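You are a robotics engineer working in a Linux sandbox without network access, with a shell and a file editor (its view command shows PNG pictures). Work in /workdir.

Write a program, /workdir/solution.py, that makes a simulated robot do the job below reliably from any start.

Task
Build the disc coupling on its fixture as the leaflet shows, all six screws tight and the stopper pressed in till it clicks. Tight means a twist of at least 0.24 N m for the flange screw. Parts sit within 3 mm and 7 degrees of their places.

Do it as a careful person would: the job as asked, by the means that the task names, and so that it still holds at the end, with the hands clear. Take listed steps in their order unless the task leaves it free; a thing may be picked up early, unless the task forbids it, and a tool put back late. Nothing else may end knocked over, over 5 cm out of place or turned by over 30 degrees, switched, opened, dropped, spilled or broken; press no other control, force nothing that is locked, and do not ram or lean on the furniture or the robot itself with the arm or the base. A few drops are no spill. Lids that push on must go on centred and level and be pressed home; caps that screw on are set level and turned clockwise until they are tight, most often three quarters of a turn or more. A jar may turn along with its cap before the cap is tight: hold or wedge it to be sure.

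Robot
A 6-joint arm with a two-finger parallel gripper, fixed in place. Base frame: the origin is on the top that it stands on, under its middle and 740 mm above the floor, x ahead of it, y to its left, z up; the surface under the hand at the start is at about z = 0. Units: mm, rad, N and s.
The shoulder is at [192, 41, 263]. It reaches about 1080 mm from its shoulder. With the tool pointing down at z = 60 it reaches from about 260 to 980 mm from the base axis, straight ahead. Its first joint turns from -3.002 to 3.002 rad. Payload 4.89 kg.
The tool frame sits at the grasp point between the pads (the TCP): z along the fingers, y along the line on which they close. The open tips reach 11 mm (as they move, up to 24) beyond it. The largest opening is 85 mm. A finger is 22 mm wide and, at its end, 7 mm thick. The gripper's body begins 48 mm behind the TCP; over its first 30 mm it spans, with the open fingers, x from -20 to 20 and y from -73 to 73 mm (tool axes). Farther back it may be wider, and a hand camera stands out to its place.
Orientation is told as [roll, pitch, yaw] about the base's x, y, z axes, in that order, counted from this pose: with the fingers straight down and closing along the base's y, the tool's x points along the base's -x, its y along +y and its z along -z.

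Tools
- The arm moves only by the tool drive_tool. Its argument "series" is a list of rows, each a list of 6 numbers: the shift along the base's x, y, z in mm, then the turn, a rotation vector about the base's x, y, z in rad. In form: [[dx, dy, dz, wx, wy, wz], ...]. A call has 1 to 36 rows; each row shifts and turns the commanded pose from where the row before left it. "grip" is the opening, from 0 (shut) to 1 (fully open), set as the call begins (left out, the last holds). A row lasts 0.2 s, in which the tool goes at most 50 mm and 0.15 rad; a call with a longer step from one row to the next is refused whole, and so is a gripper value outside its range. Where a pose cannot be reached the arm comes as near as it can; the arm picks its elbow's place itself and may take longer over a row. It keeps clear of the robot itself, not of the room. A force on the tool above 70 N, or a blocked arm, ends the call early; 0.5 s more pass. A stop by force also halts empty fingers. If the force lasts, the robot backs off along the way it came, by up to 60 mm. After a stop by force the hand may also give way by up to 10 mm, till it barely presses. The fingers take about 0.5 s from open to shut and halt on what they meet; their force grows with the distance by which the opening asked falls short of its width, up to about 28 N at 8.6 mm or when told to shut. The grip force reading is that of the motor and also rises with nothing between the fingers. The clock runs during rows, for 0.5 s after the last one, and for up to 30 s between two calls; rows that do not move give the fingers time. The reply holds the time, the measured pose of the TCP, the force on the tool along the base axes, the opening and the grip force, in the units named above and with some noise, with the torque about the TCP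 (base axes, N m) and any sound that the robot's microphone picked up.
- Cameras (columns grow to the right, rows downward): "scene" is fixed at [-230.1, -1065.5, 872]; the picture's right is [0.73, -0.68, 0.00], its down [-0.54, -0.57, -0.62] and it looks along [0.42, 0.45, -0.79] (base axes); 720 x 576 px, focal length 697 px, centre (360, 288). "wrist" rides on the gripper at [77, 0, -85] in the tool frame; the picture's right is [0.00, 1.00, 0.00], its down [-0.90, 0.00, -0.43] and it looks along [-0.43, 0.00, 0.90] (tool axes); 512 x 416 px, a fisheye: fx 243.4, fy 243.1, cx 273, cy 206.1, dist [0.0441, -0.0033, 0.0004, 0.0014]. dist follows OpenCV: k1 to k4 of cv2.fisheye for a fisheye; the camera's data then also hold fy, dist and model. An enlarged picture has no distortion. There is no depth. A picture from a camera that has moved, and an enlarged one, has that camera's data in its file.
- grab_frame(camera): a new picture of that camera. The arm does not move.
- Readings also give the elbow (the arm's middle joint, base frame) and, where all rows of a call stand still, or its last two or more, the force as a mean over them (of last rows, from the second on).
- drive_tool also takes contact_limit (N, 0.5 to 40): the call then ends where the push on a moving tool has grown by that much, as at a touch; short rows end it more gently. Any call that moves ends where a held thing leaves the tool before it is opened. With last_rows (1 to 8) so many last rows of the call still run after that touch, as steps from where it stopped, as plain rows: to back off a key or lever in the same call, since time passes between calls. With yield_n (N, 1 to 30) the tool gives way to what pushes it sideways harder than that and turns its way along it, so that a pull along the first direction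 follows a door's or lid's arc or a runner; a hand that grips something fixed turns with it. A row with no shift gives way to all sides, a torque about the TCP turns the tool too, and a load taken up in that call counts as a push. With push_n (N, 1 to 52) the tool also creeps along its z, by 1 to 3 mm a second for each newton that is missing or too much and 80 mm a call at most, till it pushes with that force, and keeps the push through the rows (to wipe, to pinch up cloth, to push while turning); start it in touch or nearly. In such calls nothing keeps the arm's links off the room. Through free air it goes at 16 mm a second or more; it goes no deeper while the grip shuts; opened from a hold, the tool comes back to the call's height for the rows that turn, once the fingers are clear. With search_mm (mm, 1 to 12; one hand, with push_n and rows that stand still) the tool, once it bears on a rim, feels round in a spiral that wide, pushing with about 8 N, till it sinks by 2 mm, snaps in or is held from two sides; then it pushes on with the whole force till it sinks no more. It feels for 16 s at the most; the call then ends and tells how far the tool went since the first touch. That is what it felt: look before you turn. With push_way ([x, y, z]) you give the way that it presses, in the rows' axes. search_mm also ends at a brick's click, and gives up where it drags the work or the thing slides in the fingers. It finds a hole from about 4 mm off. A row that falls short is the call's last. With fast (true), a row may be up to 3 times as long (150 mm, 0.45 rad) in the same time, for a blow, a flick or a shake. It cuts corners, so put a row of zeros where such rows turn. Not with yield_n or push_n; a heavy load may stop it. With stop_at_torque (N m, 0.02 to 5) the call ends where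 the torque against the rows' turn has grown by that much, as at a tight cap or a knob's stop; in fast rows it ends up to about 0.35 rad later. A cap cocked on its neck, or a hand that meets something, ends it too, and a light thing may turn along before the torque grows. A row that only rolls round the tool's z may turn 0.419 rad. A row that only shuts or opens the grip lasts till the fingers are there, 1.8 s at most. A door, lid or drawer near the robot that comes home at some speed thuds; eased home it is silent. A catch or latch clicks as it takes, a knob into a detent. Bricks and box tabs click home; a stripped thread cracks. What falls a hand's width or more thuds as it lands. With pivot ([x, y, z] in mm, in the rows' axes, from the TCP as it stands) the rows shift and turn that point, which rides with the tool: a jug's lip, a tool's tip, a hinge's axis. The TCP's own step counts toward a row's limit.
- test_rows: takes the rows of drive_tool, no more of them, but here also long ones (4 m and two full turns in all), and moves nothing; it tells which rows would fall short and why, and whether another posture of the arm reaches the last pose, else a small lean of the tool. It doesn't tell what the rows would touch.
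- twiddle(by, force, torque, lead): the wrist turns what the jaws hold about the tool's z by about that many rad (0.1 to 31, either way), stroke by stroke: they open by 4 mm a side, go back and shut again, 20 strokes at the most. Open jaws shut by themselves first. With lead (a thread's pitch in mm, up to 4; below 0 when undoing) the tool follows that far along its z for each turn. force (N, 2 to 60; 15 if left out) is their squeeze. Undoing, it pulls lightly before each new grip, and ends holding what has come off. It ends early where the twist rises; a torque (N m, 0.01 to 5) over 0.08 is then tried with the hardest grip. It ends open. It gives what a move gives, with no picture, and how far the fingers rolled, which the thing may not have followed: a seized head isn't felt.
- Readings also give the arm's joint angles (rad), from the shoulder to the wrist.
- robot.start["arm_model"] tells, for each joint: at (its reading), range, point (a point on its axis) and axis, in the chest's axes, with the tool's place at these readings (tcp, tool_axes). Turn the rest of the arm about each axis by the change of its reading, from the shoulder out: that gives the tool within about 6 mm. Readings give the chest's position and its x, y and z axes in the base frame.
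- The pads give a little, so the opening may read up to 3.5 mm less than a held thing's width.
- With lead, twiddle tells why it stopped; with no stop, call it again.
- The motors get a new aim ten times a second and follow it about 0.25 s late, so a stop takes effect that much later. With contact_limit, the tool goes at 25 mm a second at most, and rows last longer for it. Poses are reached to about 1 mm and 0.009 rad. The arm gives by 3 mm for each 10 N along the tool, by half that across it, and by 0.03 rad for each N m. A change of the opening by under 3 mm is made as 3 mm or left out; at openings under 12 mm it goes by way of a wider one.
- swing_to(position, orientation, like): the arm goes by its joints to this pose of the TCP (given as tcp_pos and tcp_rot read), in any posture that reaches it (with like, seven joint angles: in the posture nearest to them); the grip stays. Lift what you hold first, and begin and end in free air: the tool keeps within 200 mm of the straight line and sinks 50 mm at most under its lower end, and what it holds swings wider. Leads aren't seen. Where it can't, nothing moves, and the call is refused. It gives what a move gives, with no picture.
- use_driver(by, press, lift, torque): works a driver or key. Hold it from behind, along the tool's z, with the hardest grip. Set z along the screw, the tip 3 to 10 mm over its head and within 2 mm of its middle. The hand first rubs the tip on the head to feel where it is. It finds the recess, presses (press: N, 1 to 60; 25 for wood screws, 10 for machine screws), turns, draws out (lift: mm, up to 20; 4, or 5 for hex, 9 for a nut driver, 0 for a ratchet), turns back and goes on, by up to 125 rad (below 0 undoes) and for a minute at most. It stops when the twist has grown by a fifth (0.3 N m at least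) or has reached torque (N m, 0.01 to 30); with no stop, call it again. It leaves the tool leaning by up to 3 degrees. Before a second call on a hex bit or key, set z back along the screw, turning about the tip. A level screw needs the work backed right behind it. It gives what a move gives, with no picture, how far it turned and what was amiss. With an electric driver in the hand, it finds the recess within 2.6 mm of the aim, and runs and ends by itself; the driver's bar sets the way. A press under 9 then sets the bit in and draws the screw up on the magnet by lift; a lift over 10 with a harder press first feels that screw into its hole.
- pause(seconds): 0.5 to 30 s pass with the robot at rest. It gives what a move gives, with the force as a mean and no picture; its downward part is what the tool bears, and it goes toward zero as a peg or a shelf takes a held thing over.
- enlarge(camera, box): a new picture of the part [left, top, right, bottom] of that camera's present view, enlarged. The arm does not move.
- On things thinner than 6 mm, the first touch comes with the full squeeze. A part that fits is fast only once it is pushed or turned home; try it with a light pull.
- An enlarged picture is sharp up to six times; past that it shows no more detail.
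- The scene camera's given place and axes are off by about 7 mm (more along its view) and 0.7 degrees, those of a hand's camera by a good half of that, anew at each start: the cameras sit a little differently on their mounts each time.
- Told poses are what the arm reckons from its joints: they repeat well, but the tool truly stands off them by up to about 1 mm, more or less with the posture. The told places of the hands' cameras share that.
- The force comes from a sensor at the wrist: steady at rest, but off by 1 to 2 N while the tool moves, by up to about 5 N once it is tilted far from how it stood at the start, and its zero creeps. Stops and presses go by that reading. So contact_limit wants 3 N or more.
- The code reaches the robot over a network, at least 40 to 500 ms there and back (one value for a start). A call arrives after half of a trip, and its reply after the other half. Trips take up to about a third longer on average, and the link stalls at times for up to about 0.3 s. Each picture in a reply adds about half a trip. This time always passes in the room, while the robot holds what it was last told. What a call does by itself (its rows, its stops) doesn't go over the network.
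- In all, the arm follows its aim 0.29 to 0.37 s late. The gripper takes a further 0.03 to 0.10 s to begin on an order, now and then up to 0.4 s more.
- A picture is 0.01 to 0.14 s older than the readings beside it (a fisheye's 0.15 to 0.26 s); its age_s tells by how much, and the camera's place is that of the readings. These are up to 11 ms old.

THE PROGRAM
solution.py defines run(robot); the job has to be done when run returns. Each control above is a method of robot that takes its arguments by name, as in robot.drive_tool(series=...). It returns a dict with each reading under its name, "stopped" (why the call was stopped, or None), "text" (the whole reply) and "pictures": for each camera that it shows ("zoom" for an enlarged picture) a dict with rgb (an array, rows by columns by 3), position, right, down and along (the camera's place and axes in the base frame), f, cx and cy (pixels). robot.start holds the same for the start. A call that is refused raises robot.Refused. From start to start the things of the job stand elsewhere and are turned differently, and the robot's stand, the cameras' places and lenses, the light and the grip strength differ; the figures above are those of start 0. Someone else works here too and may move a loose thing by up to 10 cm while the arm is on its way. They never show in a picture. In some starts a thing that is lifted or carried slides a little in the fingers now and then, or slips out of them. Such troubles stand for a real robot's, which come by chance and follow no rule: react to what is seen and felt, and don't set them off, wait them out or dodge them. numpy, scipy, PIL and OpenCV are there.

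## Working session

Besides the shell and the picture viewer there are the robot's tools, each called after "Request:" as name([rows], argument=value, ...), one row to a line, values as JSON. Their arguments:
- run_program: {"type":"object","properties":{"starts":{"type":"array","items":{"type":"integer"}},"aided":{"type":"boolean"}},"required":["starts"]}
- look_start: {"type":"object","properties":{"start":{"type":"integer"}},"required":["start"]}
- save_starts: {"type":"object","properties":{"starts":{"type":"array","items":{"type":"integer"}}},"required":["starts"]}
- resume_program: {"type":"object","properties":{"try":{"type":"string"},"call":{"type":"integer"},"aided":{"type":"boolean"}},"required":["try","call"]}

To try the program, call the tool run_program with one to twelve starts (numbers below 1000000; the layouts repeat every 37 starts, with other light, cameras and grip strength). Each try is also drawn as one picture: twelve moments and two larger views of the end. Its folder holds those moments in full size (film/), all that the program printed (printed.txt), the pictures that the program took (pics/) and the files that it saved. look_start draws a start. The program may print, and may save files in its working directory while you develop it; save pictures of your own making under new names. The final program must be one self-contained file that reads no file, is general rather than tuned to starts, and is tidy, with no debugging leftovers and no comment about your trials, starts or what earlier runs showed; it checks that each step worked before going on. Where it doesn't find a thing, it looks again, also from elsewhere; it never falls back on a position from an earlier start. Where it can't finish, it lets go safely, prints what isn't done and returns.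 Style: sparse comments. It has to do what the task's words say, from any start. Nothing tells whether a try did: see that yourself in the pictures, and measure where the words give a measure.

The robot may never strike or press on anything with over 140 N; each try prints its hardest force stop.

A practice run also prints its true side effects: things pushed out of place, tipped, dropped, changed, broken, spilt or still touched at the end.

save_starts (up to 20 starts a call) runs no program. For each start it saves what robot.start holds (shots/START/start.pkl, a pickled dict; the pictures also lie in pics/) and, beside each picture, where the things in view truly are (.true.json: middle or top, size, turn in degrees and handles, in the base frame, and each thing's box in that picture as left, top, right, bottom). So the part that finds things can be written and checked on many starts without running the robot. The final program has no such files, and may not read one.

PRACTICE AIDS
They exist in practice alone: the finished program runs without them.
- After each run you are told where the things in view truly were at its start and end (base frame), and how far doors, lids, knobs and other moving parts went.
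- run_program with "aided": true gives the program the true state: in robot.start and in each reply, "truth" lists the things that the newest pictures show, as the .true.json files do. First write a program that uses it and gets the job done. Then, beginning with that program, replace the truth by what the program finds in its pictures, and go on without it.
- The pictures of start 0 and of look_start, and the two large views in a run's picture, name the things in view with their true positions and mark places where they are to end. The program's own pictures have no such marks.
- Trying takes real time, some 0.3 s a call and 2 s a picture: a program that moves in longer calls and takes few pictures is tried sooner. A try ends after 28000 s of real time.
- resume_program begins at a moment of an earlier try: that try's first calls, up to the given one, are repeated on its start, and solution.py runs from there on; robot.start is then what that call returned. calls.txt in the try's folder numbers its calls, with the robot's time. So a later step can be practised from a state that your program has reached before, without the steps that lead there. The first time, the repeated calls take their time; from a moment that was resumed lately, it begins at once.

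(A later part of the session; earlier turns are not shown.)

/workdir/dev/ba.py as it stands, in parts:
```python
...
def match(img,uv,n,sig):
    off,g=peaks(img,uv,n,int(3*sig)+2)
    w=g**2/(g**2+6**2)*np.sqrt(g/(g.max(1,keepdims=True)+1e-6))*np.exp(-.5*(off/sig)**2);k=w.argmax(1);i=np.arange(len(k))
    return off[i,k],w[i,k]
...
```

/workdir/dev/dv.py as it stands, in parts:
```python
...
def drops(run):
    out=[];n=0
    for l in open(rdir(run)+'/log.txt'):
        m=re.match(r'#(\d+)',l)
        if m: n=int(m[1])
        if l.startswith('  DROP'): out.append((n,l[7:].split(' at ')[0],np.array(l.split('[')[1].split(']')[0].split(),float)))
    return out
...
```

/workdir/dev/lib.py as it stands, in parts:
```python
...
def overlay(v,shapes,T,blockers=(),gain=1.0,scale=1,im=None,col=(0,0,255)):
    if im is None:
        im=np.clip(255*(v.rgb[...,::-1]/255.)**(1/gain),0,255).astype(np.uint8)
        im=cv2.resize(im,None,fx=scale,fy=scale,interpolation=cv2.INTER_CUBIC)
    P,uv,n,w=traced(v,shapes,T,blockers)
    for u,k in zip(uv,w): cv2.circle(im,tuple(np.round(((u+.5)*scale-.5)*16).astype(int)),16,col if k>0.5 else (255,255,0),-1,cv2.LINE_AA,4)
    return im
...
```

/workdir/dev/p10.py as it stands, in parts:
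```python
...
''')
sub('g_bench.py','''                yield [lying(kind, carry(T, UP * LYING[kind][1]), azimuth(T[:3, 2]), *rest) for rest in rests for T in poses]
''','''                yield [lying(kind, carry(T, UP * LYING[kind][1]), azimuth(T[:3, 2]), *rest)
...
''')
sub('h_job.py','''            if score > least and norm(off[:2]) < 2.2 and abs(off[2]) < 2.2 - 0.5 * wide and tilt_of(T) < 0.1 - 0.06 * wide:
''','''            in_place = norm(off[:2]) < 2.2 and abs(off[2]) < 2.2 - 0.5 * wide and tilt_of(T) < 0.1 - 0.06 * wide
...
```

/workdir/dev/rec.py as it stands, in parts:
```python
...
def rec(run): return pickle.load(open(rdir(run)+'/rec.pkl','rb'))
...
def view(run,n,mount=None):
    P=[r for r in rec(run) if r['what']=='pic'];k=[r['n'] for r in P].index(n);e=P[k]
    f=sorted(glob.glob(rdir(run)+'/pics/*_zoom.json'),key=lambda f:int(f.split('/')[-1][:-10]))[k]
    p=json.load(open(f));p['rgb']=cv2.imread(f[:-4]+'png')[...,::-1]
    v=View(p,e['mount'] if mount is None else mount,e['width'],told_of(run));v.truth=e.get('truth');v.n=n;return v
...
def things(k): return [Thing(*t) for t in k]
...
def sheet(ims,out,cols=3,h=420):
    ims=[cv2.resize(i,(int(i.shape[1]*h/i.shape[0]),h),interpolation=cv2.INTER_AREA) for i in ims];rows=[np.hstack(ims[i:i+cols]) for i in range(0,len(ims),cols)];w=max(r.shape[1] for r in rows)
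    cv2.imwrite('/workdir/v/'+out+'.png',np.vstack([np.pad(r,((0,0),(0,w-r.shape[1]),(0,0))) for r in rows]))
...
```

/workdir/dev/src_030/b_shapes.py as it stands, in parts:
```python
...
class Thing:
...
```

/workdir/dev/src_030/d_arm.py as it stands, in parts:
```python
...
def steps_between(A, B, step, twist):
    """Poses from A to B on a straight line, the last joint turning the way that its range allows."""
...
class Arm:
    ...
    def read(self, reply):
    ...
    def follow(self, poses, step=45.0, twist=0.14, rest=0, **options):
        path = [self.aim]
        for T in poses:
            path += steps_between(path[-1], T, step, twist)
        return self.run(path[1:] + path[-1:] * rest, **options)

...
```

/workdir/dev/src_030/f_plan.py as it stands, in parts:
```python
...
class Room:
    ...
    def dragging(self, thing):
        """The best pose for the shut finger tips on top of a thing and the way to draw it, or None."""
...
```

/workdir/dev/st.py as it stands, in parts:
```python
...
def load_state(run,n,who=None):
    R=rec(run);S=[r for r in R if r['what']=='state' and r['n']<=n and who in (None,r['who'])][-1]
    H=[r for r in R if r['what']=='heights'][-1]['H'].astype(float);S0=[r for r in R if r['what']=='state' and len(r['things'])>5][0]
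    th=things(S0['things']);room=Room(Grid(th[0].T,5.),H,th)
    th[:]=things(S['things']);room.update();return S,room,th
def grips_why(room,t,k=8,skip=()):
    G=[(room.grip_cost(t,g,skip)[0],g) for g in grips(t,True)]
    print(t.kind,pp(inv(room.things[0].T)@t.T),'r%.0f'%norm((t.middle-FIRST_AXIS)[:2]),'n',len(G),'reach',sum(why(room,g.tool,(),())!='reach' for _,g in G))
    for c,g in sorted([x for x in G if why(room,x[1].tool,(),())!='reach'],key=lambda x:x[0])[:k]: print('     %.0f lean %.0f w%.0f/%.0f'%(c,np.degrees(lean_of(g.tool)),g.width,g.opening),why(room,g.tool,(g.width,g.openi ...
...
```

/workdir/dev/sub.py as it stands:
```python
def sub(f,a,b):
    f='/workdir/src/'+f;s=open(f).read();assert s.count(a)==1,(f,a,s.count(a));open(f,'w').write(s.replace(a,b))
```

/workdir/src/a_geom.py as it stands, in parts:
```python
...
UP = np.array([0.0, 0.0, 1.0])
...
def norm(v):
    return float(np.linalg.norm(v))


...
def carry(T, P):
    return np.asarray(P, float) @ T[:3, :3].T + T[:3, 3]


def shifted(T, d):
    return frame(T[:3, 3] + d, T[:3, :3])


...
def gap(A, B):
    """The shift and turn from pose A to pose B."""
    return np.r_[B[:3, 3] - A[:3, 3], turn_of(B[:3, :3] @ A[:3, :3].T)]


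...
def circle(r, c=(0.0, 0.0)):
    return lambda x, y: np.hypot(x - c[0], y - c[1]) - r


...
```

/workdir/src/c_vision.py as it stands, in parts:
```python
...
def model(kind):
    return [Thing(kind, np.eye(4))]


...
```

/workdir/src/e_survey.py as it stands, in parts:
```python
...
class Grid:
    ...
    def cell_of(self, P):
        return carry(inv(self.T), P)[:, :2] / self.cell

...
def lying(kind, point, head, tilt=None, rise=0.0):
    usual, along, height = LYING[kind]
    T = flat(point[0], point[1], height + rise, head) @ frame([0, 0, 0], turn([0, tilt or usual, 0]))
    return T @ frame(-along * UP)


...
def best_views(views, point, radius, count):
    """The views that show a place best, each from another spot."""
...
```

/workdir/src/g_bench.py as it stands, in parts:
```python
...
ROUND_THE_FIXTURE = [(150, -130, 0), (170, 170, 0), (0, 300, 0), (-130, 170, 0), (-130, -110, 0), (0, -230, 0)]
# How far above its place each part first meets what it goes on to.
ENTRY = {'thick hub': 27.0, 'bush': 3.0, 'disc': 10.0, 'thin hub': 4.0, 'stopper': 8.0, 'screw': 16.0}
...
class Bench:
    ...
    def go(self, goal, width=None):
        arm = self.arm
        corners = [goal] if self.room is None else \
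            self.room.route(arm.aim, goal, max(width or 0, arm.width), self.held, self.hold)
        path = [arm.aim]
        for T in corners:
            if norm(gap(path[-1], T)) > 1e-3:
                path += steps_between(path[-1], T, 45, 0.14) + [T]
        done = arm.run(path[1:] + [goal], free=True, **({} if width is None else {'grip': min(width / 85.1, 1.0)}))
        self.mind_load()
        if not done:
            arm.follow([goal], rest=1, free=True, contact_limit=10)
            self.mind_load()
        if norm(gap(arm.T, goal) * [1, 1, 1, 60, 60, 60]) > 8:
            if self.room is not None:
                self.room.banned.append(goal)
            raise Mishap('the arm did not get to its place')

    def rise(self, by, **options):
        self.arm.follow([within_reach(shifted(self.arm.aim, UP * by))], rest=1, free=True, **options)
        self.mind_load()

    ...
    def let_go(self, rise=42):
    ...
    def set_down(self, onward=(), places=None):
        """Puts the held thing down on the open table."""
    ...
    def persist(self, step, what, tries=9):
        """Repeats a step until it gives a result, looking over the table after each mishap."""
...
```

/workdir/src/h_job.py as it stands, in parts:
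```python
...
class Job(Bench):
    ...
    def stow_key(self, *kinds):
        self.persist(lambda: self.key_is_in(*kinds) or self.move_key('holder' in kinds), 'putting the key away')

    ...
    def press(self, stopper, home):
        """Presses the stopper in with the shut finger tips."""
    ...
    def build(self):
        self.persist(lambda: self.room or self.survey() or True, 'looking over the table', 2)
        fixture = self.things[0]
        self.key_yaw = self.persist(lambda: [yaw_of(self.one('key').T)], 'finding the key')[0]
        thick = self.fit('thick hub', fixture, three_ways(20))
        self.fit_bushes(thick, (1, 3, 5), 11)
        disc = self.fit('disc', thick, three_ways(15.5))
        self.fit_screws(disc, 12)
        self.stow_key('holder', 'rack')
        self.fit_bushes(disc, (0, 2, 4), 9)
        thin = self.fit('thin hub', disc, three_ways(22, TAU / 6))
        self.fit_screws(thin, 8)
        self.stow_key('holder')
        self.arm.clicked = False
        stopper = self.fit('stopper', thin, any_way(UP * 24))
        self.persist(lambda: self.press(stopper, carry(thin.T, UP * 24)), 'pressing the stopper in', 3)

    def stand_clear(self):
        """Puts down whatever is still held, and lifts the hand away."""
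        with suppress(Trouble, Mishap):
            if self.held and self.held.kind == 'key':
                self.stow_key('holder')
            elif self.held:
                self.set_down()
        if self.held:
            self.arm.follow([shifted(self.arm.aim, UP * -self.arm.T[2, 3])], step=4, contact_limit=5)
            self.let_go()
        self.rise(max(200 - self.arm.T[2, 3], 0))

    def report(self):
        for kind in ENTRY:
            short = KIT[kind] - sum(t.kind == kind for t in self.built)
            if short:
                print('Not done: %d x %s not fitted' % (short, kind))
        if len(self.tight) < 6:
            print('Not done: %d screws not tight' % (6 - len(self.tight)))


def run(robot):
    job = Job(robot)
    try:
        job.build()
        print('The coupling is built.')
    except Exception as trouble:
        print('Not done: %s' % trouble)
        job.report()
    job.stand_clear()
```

```bash
cd /workdir/dev; cat > t95.py <<'E'
from st import *
S,room,th=load_state('32:238',552)
b=Thing('bush',lying('bush',[175.5,201],np.radians(51)));room.things.append(b)
grips_why(room,b,6)
print('drag',room.dragging(b))
g=room.grid;P=g.points;im=np.clip(room.height/280*255,0,255).astype(np.uint8);im=cv2.applyColorMap(im,cv2.COLORMAP_JET)
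im=cv2.resize(im,None,fx=3,fy=3,interpolation=cv2.INTER_NEAREST)
for p,c in ((b.middle,(255,255,255)),(np.zeros(3),(0,0,0)),(th[0].middle,(0,255,0))):
    cv2.circle(im,tuple((g.cell_of(p[None])[0]*3).astype(int)),5,c,2)
ims=[im[::-1]]
V=[view('32:238',r['n']) for r in rec('32:238') if r['what']=='pic' and 422<r['n']<460]
for v in best_views(V,b.middle,20,2): ims.append(overlay(v,model('bush'),b.T,gain=1.2))
sheet(ims,'o',3,520)
E
python t95.py
```

```text
bush [   2.82 -516.93    9.32] yaw113.3 z[-0.994 -0.105  0.   ] r232 n 420 reach 40
     162 lean 32 w19/34 {'unknown': '-48.0@[   0.    0. -125.]'}
     164 lean 39 w19/34 {'unknown': '-48.0@[   0.    0. -105.]'}
     165 lean 33 w19/34 {'unknown': '-37.4@[  -0.   -0. -105.]'}
     165 lean 33 w19/34 {'unknown': '-58.0@[   0.    0. -125.]'}
     166 lean 45 w19/34 {'unknown': '-48.0@[   0.   -0. -105.]'}
     167 lean 39 w19/34 {'unknown': '-58.0@[   0.    0. -125.]'}
drag None
```

View /workdir/v/o.png

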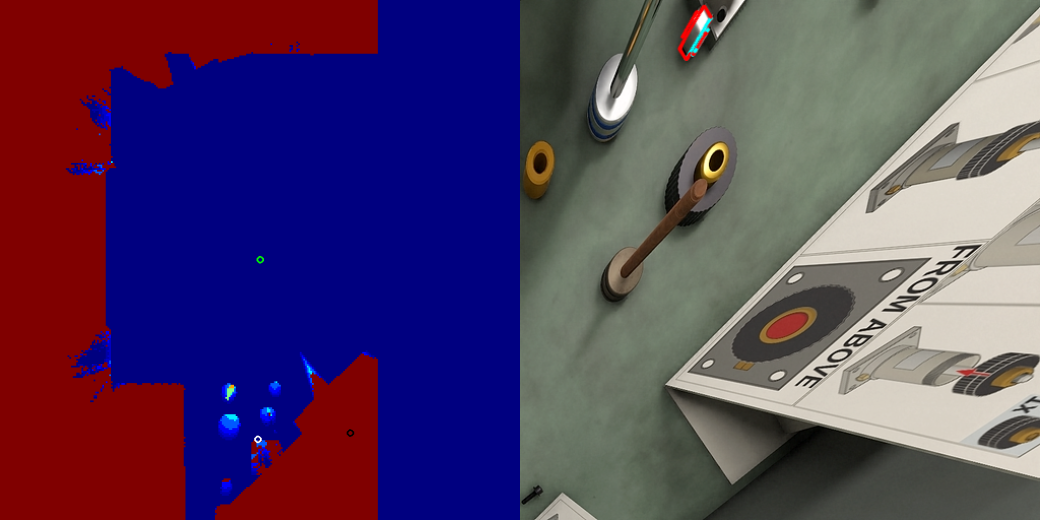

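```bash
cd /workdir/dev; cat > t96.py <<'E'
import glob,re,os,numpy as np
for d in sorted(glob.glob('/workdir/runs/03[012]_*')):
    L=open(d+'/log.txt').read().split('\n');ev=[];kind=None;carry=0;last=None
    for i,l in enumerate(L):
        m=re.match(r'  > take <([a-z ]+) \[.*<grip lean(\d+) w(\d+)',l)
        if m: kind,lean=m.group(1),m.group(2);carry+=1;last=None
        m=re.match(r'  < (take|check_hold) (None|True) hold \[(.*?)\].* z(\[.*\])',l)
        if m:
            h=np.array(m.group(3).split(),float);z=np.array(eval(m.group(4)))
            if last is not None and kind!='key' and (np.linalg.norm(h-last[0])>1.8): ev.append('%s:slide%s/%.2f'%(kind,np.round(h-last[0],1)[[0,2]].tolist(),np.linalg.norm(z-last[1])))
            last=(h,z)
        if 'held thing left' in l:
            m=re.match(r'#(\d+) t(\d+) (\S+) \[series=(\d+).*?\] (\[.*?\]).*row (\d+)',l)
            ev.append('%s:OUT(n%d %s row %s/%s z%.0f lean%s)'%(kind,carry,m.group(3).split('>')[-1],m.group(6),m.group(4),eval(m.group(5))[2],lean))
    print(os.path.basename(d)[-3:],carry,' '.join(ev))
E
python t96.py
```

```text
185 23 
188 22 screw:OUT(n7 rise row 5/5 z72 lean45)
196 21 
197 26 bush:OUT(n12 rise row 5/5 z76 lean10)
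204 21 
207 22 
208 20 
215 27 bush:OUT(n2 rise row 5/5 z75 lean0) screw:OUT(n9 rise row 5/5 z73 lean45)
216 19 
217 21 
218 24 screw:OUT(n9 go row 4/14 z92 lean32)
219 19 
223 38 bush:OUT(n3 rise row 5/5 z75 lean0) screw:OUT(n7 rise row 5/5 z71 lean52) screw:OUT(n10 go row 5/17 z110 lean39) bush:OUT(n15 rise row 5/5 z76 lean10) bush:OUT(n17 go row 5/14 z110 lean10) screw:OUT(n23 go row 5/18 z165 lean52) screw:slide[-0.1, 3.6]/0.01
224 22 
226 27 screw:OUT(n7 go row 3/36 z110 lean52) screw:slide[-0.1, 3.0]/0.01
227 22 
228 25 disc:slide[1.9, 1.4]/0.02 bush:OUT(n12 rise row 5/5 z77 lean19) screw:OUT(n15 rise row 5/5 z74 lean0)
229 24 
230 21 
231 23 
232 26 
233 21 bush:OUT(n4 rise row 5/5 z74 lean0)
235 19 
236 24 bush:OUT(n4 go row 6/10 z90 lean0) screw:slide[0.1, 1.9]/0.01
237 22 
238 15 bush:OUT(n11 go row 12/16 z110 lean19)
239 25 
240 22 
242 23 screw:OUT(n8 go row 7/23 z110 lean45)
243 22 screw:OUT(n15 rise row 5/5 z74 lean26)
246 23 bush:OUT(n4 rise row 5/5 z75 lean0) thin hub:OUT(n15 rise row 5/5 z84 lean0)
247 20 
248 19 
249 25 bush:OUT(n13 go row 6/16 z90 lean10)
250 23 
251 27 screw:OUT(n1 rise row 5/5 z82 lean13) screw:OUT(n7 rise row 4/5 z68 lean52) thin hub:OUT(n17 go row 4/11 z100 lean0) thin hub:slide[0.4, 5.0]/0.01
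```

```bash
cd /workdir/dev; cat > t97.py <<'E'
import glob,re,os,numpy as np
for d in sorted(glob.glob('/workdir/runs/02[78]_*')+glob.glob('/workdir/runs/03[012]_*')):
    try: L=open(d+'/log.txt').read().split('\n')
    except Exception: continue
    kind=None
    for i,l in enumerate(L):
        m=re.match(r'  > take <([a-z ]+) \[(.*?)\]',l)
        if m: kind,p0=m.group(1),np.array(m.group(2).split(),float)
        if 'held thing left' in l:
            m=re.match(r'#(\d+) t(\d+) (\S+) \[series=(\d+).*?\] (\[.*?\])',l);p=np.array(eval(m.group(5)))
            f=[re.match(r'    found %s ([\d.]+) \[(.*?)\].* z(\[.*?\])'%kind,x) for x in L[i:i+150]];f=[x for x in f if x]
            if f:
                q=np.array(f[0].group(2).split(),float)
                print(os.path.basename(d),kind,m.group(3).split('>')[-1],'z%.0f'%p[2],'carried %.0f'%np.linalg.norm((p-p0)[:2]),'rolled %.0f'%np.linalg.norm((p-q)[:2]),'up %.1f'%eval(f[0].group(3))[2],'score',f[0].group(1))
E
python t97.py | grep -v screw;  python t97.py | grep screw | awk '{print $3,$8}' | tr '\n' ';'
```

```text
027_start117 bush rise z76 carried 4 rolled 9 up 1.0 score 0.51
027_start123 bush go z110 carried 43 rolled 200 up 1.0 score 0.82
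028_start130 bush go z110 carried 99 rolled 75 up 1.0 score 0.82
028_start130 disc rise z62 carried 1 rolled 2 up 1.0 score 0.79
028_start135 thin hub rise z85 carried 1 rolled 1 up 1.0 score 0.97
028_start135 thin hub rise z84 carried 0 rolled 1 up 1.0 score 0.97
030_start197 bush rise z76 carried 4 rolled 8 up 1.0 score 0.82
030_start215 bush rise z75 carried 0 rolled 34 up 1.0 score 0.84
031_start223 bush rise z75 carried 0 rolled 23 up 1.0 score 0.97
031_start223 bush rise z76 carried 4 rolled 4 up 1.0 score 0.79
031_start223 bush go z110 carried 82 rolled 87 up 1.0 score 0.70
031_start228 bush rise z77 carried 7 rolled 99 up 1.0 score 0.79
031_start233 bush rise z74 carried 1 rolled 43 up 1.0 score 0.96
031_start236 bush go z90 carried 120 rolled 64 up 1.0 score 0.81
032_start238 bush go z110 carried 224 rolled 473 up -0.0 score 0.45
032_start246 bush rise z75 carried 1 rolled 28 up 1.0 score 0.82
032_start246 thin hub rise z84 carried 0 rolled 3 up 1.0 score 0.97
032_start249 bush go z90 carried 63 rolled 54 up 1.0 score 0.57
032_start251 thin hub go z100 carried 127 rolled 78 up 1.0 score 0.98
rise 39;go 15;go 12;go 133;go 21;rise 33;rise 41;go 34;rise 9;go 62;go 106;go 51;rise 38;go 67;rise 98;rise 46;rise 14;
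```

```bash
cd /workdir/dev; cp -r ../src src_032; cat > p11.py <<'E'
from sub import *
sub('g_bench.py','''        path = [arm.aim]
        for T in corners:
            if norm(gap(path[-1], T)) > 1e-3:
                path += steps_between(path[-1], T, 45, 0.14) + [T]
''','''        path, step = [arm.aim], CARRY_STEP if self.held else 45
        for T in corners:
            if norm(gap(path[-1], T)) > 1e-3:
                path += steps_between(path[-1], T, step, 0.14) + [T]
''')
sub('g_bench.py','''# How far above its place each part first meets''','''# A part is carried gently, since it rolls on at that pace if it drops.
CARRY_STEP = 25.0
# How far above its place each part first meets''')
sub('h_job.py','''        self.persist(lambda: self.press(stopper, carry(thin.T, UP * 24)), 'pressing the stopper in', 3)

    def stand_clear(self):
        """Puts down whatever is still held, and lifts the hand away."""
        with suppress(Trouble, Mishap):
            if self.held and self.held.kind == 'key':
                self.stow_key('holder')
            elif self.held:
                self.set_down()
        if self.held:
            self.arm.follow([shifted(self.arm.aim, UP * -self.arm.T[2, 3])], step=4, contact_limit=5)
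            self.let_go()
        self.rise(max(200 - self.arm.T[2, 3], 0))
''','''        self.persist(lambda: self.press(stopper, carry(thin.T, UP * 24)), 'pressing the stopper in', 3)
        self.stow_key('holder')

    def empty_hand(self):
        with suppress(Trouble, Mishap):
            if self.held:
                self.set_down()
        if self.held:
            self.arm.follow([shifted(self.arm.aim, UP * -self.arm.T[2, 3])], step=4, contact_limit=5)
            self.let_go()

    def give_up(self):
        """Puts down what is still held, and the key back if that can be done."""
        if self.held and self.held.kind != 'key':
            self.empty_hand()
        try:
            if self.key_yaw is not None:
                self.stow_key('holder')
        except Trouble:
            print('Not done: the key is not back in its holder')
            self.empty_hand()
''')
sub('h_job.py','''        job.report()
    job.stand_clear()''','''        job.report()
        job.give_up()
    job.rise(max(200 - job.arm.T[2, 3], 0))''')
E
python p11.py; sed -n 1,60p mock.py | cut -c1-220; tail -22 ../src/h_job.py
```

```text
from st import *
import lib,traceback
class Mock:
    Refused=KeyError
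    def __init__(s,st):
        s.start=st;s.T=tool(st);s.w=85.1;s.t=0;s.job=None;s.pend=0
    def reply(s,stopped=None):
        f=solve_arm(s.T);q=f[0] if f else np.zeros(6)
        return dict(tcp_pos=s.T[:3,3],tcp_rot=Rotation.from_matrix(s.T[:3,:3]@DOWN).as_euler('xyz'),width=s.w,contact_force=[0,0,0],torque=[0,0,0],text='heard: snap',stopped=stopped,**{'joint angles':list(q)})
    def drive_tool(s,series,grip=None,**k):
        for r in series:
            r=np.array(r);pure=norm(r[:3])==0 and abs(abs(unit(r[3:])@s.T[:3,2])-1)<1e-3
            assert norm(r[:3])<=50 and norm(r[3:])<=(0.419 if pure else 0.15),r
            s.T=nudged(s.T,r)
            if not reachable(s.T): print('   UNREACH',pp(s.T),sys._getframe(2).f_code.co_name,sys._getframe(3).f_code.co_name)
        s.t+=0.2*len(series)+0.8
        if grip is not None: s.w=grip*85.1 if grip else s.pend
        return s.reply()
class MJ(Job):
    def survey(s):
        s.things+=s.given;s.built.append(s.things[0]);s.room=Room(Grid(s.things[0].T,5.),s.H,s.things);s.leave_start()
    def look(s,t): pass
    def look_about(s,p,views=()):
        for t in s.loose(*KIT):
            if norm(t.middle-p)<1:
                print('   ',t.kind,pp(inv(s.things[0].T)@t.T),'r',norm((t.middle-FIRST_AXIS)[:2]),'spots',len(s.room.free_spots(t,3)))
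                for c,g in sorted([(s.room.grip_cost(t,g)[0],g) for g in grips(t,True) if why(s.room,g.tool,(),())!='reach'],key=lambda x:x[0])[:7]: print('     %.0f lean %.0f w%.0f'%(c,np.degrees(lean_of(g.tool)),g.widt
        raise Trouble('look_about')
    def refit(s,t,l,T=None): return (t.T if T is None else T),0.9
    def check_hold(s): return True
    def take(s,t,g):
        s.arm.robot.pend=g.width-.6;print('  take %s r%.0f tilt%.0f lean%.0f w%.0f c%.0f'%(t.kind,norm((t.middle-FIRST_AXIS)[:2]),np.degrees(tilt_of(t.T)),np.degrees(lean_of(g.tool)),g.width,s.room.grip_cost(t,g)[0]),end
    def let_go(s,*a):
        print(' -> z%.0f lean%.0f'%((s.arm.T@s.hold)[2,3],np.degrees(lean_of(s.arm.T))));Job.let_go(s,*a)
    def stroke(s,screw,base,seat):
        if not(s.fetch_key() and s.sight_screw(screw,base,seat)): return False
        screw.T[2,3]-=4.2;return True
    def drag(s,t):
        f=None if t.kind not in LYING or s.room.can_grip(t,s.loose('key',*ENTRY)*(s.moved.count(t)<2)) else s.room.dragging(t)
        if f:
            way=unit(f[1]);ax=unit(t.T[:3,2]*[1,1,0]);print('  DRAG',t.kind,pp(inv(s.things[0].T)@t.T),'along %.2f lean %.2f'%(way@ax,lean_of(f[0])));s.go(shifted(f[0],UP*36),0)
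            if t.kind=='screw': p=carry(t.T,UP*-33);t.T=frame(p+ax*(way@ax)*18)@flat(0,0,0,np.cross(ax,way)[2]*12/34)@frame(-p)@t.T
            else: t.T=shifted(t.T,way*18)
        return f is not None
    def press(s,*a): s.arm.robot.pend=0;return Job.press(s,*a)
for a in sys.argv[1:]:
    st,seed=(list(map(int,a.split(':')))+[0])[:2];t0=time.time()
    kn,H=layout(st)
    R=Mock(pickle.load(open('/workdir/shots/%d/start.pkl'%st,'rb')));j=MJ(R);j.given=[Thing(*k) for k in kn];j.H=H
    if seed:
        rng=np.random.default_rng(seed);g=Grid(j.given[0].T,5.)
        for t in j.given: H[g.footprint(t,25)]=0
        for t in j.given[4:]:
            if t.middle[2]>20 or 1.4<tilt_of(t.T): continue
            for _ in range(50):
                T=frame(t.middle+heading(rng.uniform(0,7))*rng.uniform(0,100))@flat(0,0,0,rng.uniform(0,7))@frame(-t.middle)@t.T;n=Thing(t.kind,T);P=carry(T,t.shape.edges[:,:3])
                if all(o.distance(P).min()>8 and o.distance(n.middle[None])[0]>5 and norm(o.middle-n.middle)>40 for o in j.given if o is not t) and carry(inv(j.given[0].T),P)[:,0].min()>-195 and carry(inv(j.given[0].T),P
    print('START',a)
    try: j.build();j.stand_clear();print('DONE',a,'robot %.0f s cpu %.0f'%(R.t,time.time()-t0))
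    except Trouble as e: print('TROUBLE',a,e)
            print('Not done: the key is not back in its holder')
            self.empty_hand()

    def report(self):
        for kind in ENTRY:
            short = KIT[kind] - sum(t.kind == kind for t in self.built)
            if short:
                print('Not done: %d x %s not fitted' % (short, kind))
        if len(self.tight) < 6:
            print('Not done: %d screws not tight' % (6 - len(self.tight)))


def run(robot):
    job = Job(robot)
    try:
        job.build()
        print('The coupling is built.')
    except Exception as trouble:
        print('Not done: %s' % trouble)
        job.report()
        job.give_up()
    job.rise(max(200 - job.arm.T[2, 3], 0))
```

```bash
cd /workdir/dev; cat > p12.py <<'E'
from sub import *
sub('h_job.py','''        except Trouble:
            print('Not done: the key is not back''','''        except Exception:
            print('Not done: the key is not back''')
E
python p12.py; sed -i 's/j.build();j.stand_clear();/j.build();/' mock.py
sed "s/    except Trouble as e: print('TROUBLE',a,e)/    except Trouble as e: print('TROUBLE',a,e);j.report();j.give_up();print('held',j.held,j.key_is_in('holder'))/; s/^class MJ(Job):/class MJ(Job):\n    def wrong(s): raise Trouble('test')\n    def fit_screws(s,b,z):\n        Job.fit_screws(s,b,z);s.stow_key('rack');s.fetch('bush',[b.T@T for T in any_way(bolt(0)+UP*9)]);s.wrong()/" mock.py > mock2.py
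export OMP_NUM_THREADS=1; python mock2.py 11 > /tmp/c.txt 2>&1 & python mock.py 3 > /tmp/d.txt 2>&1; wait; tail -12 /tmp/c.txt; tail -3 /tmp/d.txt; bash build.sh final; awk 'length>120' ../solution.py | wc -l; grep -n "open(\|pickle\|truth\|print(" ../solution.py; grep -n "#" ../solution.py | grep -v "\-\-\-\-"
```

```text
  take screw r800 tilt78 lean52 w18 c14 -> z59 lean26
  take screw r670 tilt78 lean39 w18 c9 -> z64 lean39
  take key r811 tilt1 lean1 w16 c1 -> z3 lean0
  take bush r577 tilt0 lean10 w19 c1TROUBLE 11 test
Not done: 3 x bush not fitted
Not done: 1 x thin hub not fitted
Not done: 1 x stopper not fitted
Not done: 3 x screw not fitted
Not done: 3 screws not tight
 -> z-1 lean10
  take key r788 tilt0 lean0 w16 c1 -> z3 lean0
held None True
  take key r771 tilt0 lean6 w16 c2 -> z4 lean6
  take stopper r501 tilt0 lean0 w26 c0 -> z80 lean0
DONE 3 robot 510 s cpu 99
2515 solution.py
0
926:    def footprint(self, thing, margin, levels=None):
1100:            share[grid.footprint(thing, 1.5, [min(level, thing.corners[:, 2].max() - 1)])] = 0
1456:        height[grid.footprint(self.leaflet, 20, np.arange(0, 260, 20.0))] = 0
1464:            self.height[self.grid.footprint(thing, 10 + 0.45 * thing.corners[:, 2].max())] = 0
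2104:                print('%s: %s' % (what, mishap))
2494:            print('Not done: the key is not back in its holder')
2501:                print('Not done: %d x %s not fitted' % (short, kind))
2503:            print('Not done: %d screws not tight' % (6 - len(self.tight)))
2510:        print('The coupling is built.')
2512:        print('Not done: %s' % trouble)
14:# Colour classes; 0 stands for unseen.
506:# How far, in pixels, each round of a fit looks for an edge.
934:# For each kind: colours, their level, a ring that shows them, a ring that does not, the turn that repeats it.
944:# How a small part lies on its side: the tilt of its axis, and a point on the axis with its height.
1002:        # Its flanks mirror the mat, all but the side that faces the camera.
1016:        # It is evenly bright, where a sleeve of the same colour has a dark bore.
1309:# For each kind: its width in the jaws and their opening, the grasp's place on its axis,
1310:# the least and the greatest depth of that place in the pads, and how far the tips may sink below it.
1638:# The search starts where the scene camera's axis is this high over the table.
1641:# A part is carried gently, since it rolls on at that pace if it drops.
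1643:# How far above its place each part first meets what it goes on to.
1705:    # Moving
1743:    # Looking over the table
1889:    # Looking closely
1940:            # A small part that was found at the same place once more is tried with the fingers.
1965:    # Taking and putting
2009:            # Out from under the handle.
2115:# How far above its place a part may stop and yet be in.
2140:    # Parts
2286:    # The key
2351:    # Screws
2442:    # The stopper
2458:    # The wholegrep: warning: stray \ before -
grep: warning: stray \ before -
grep: warning: stray \ before -
```

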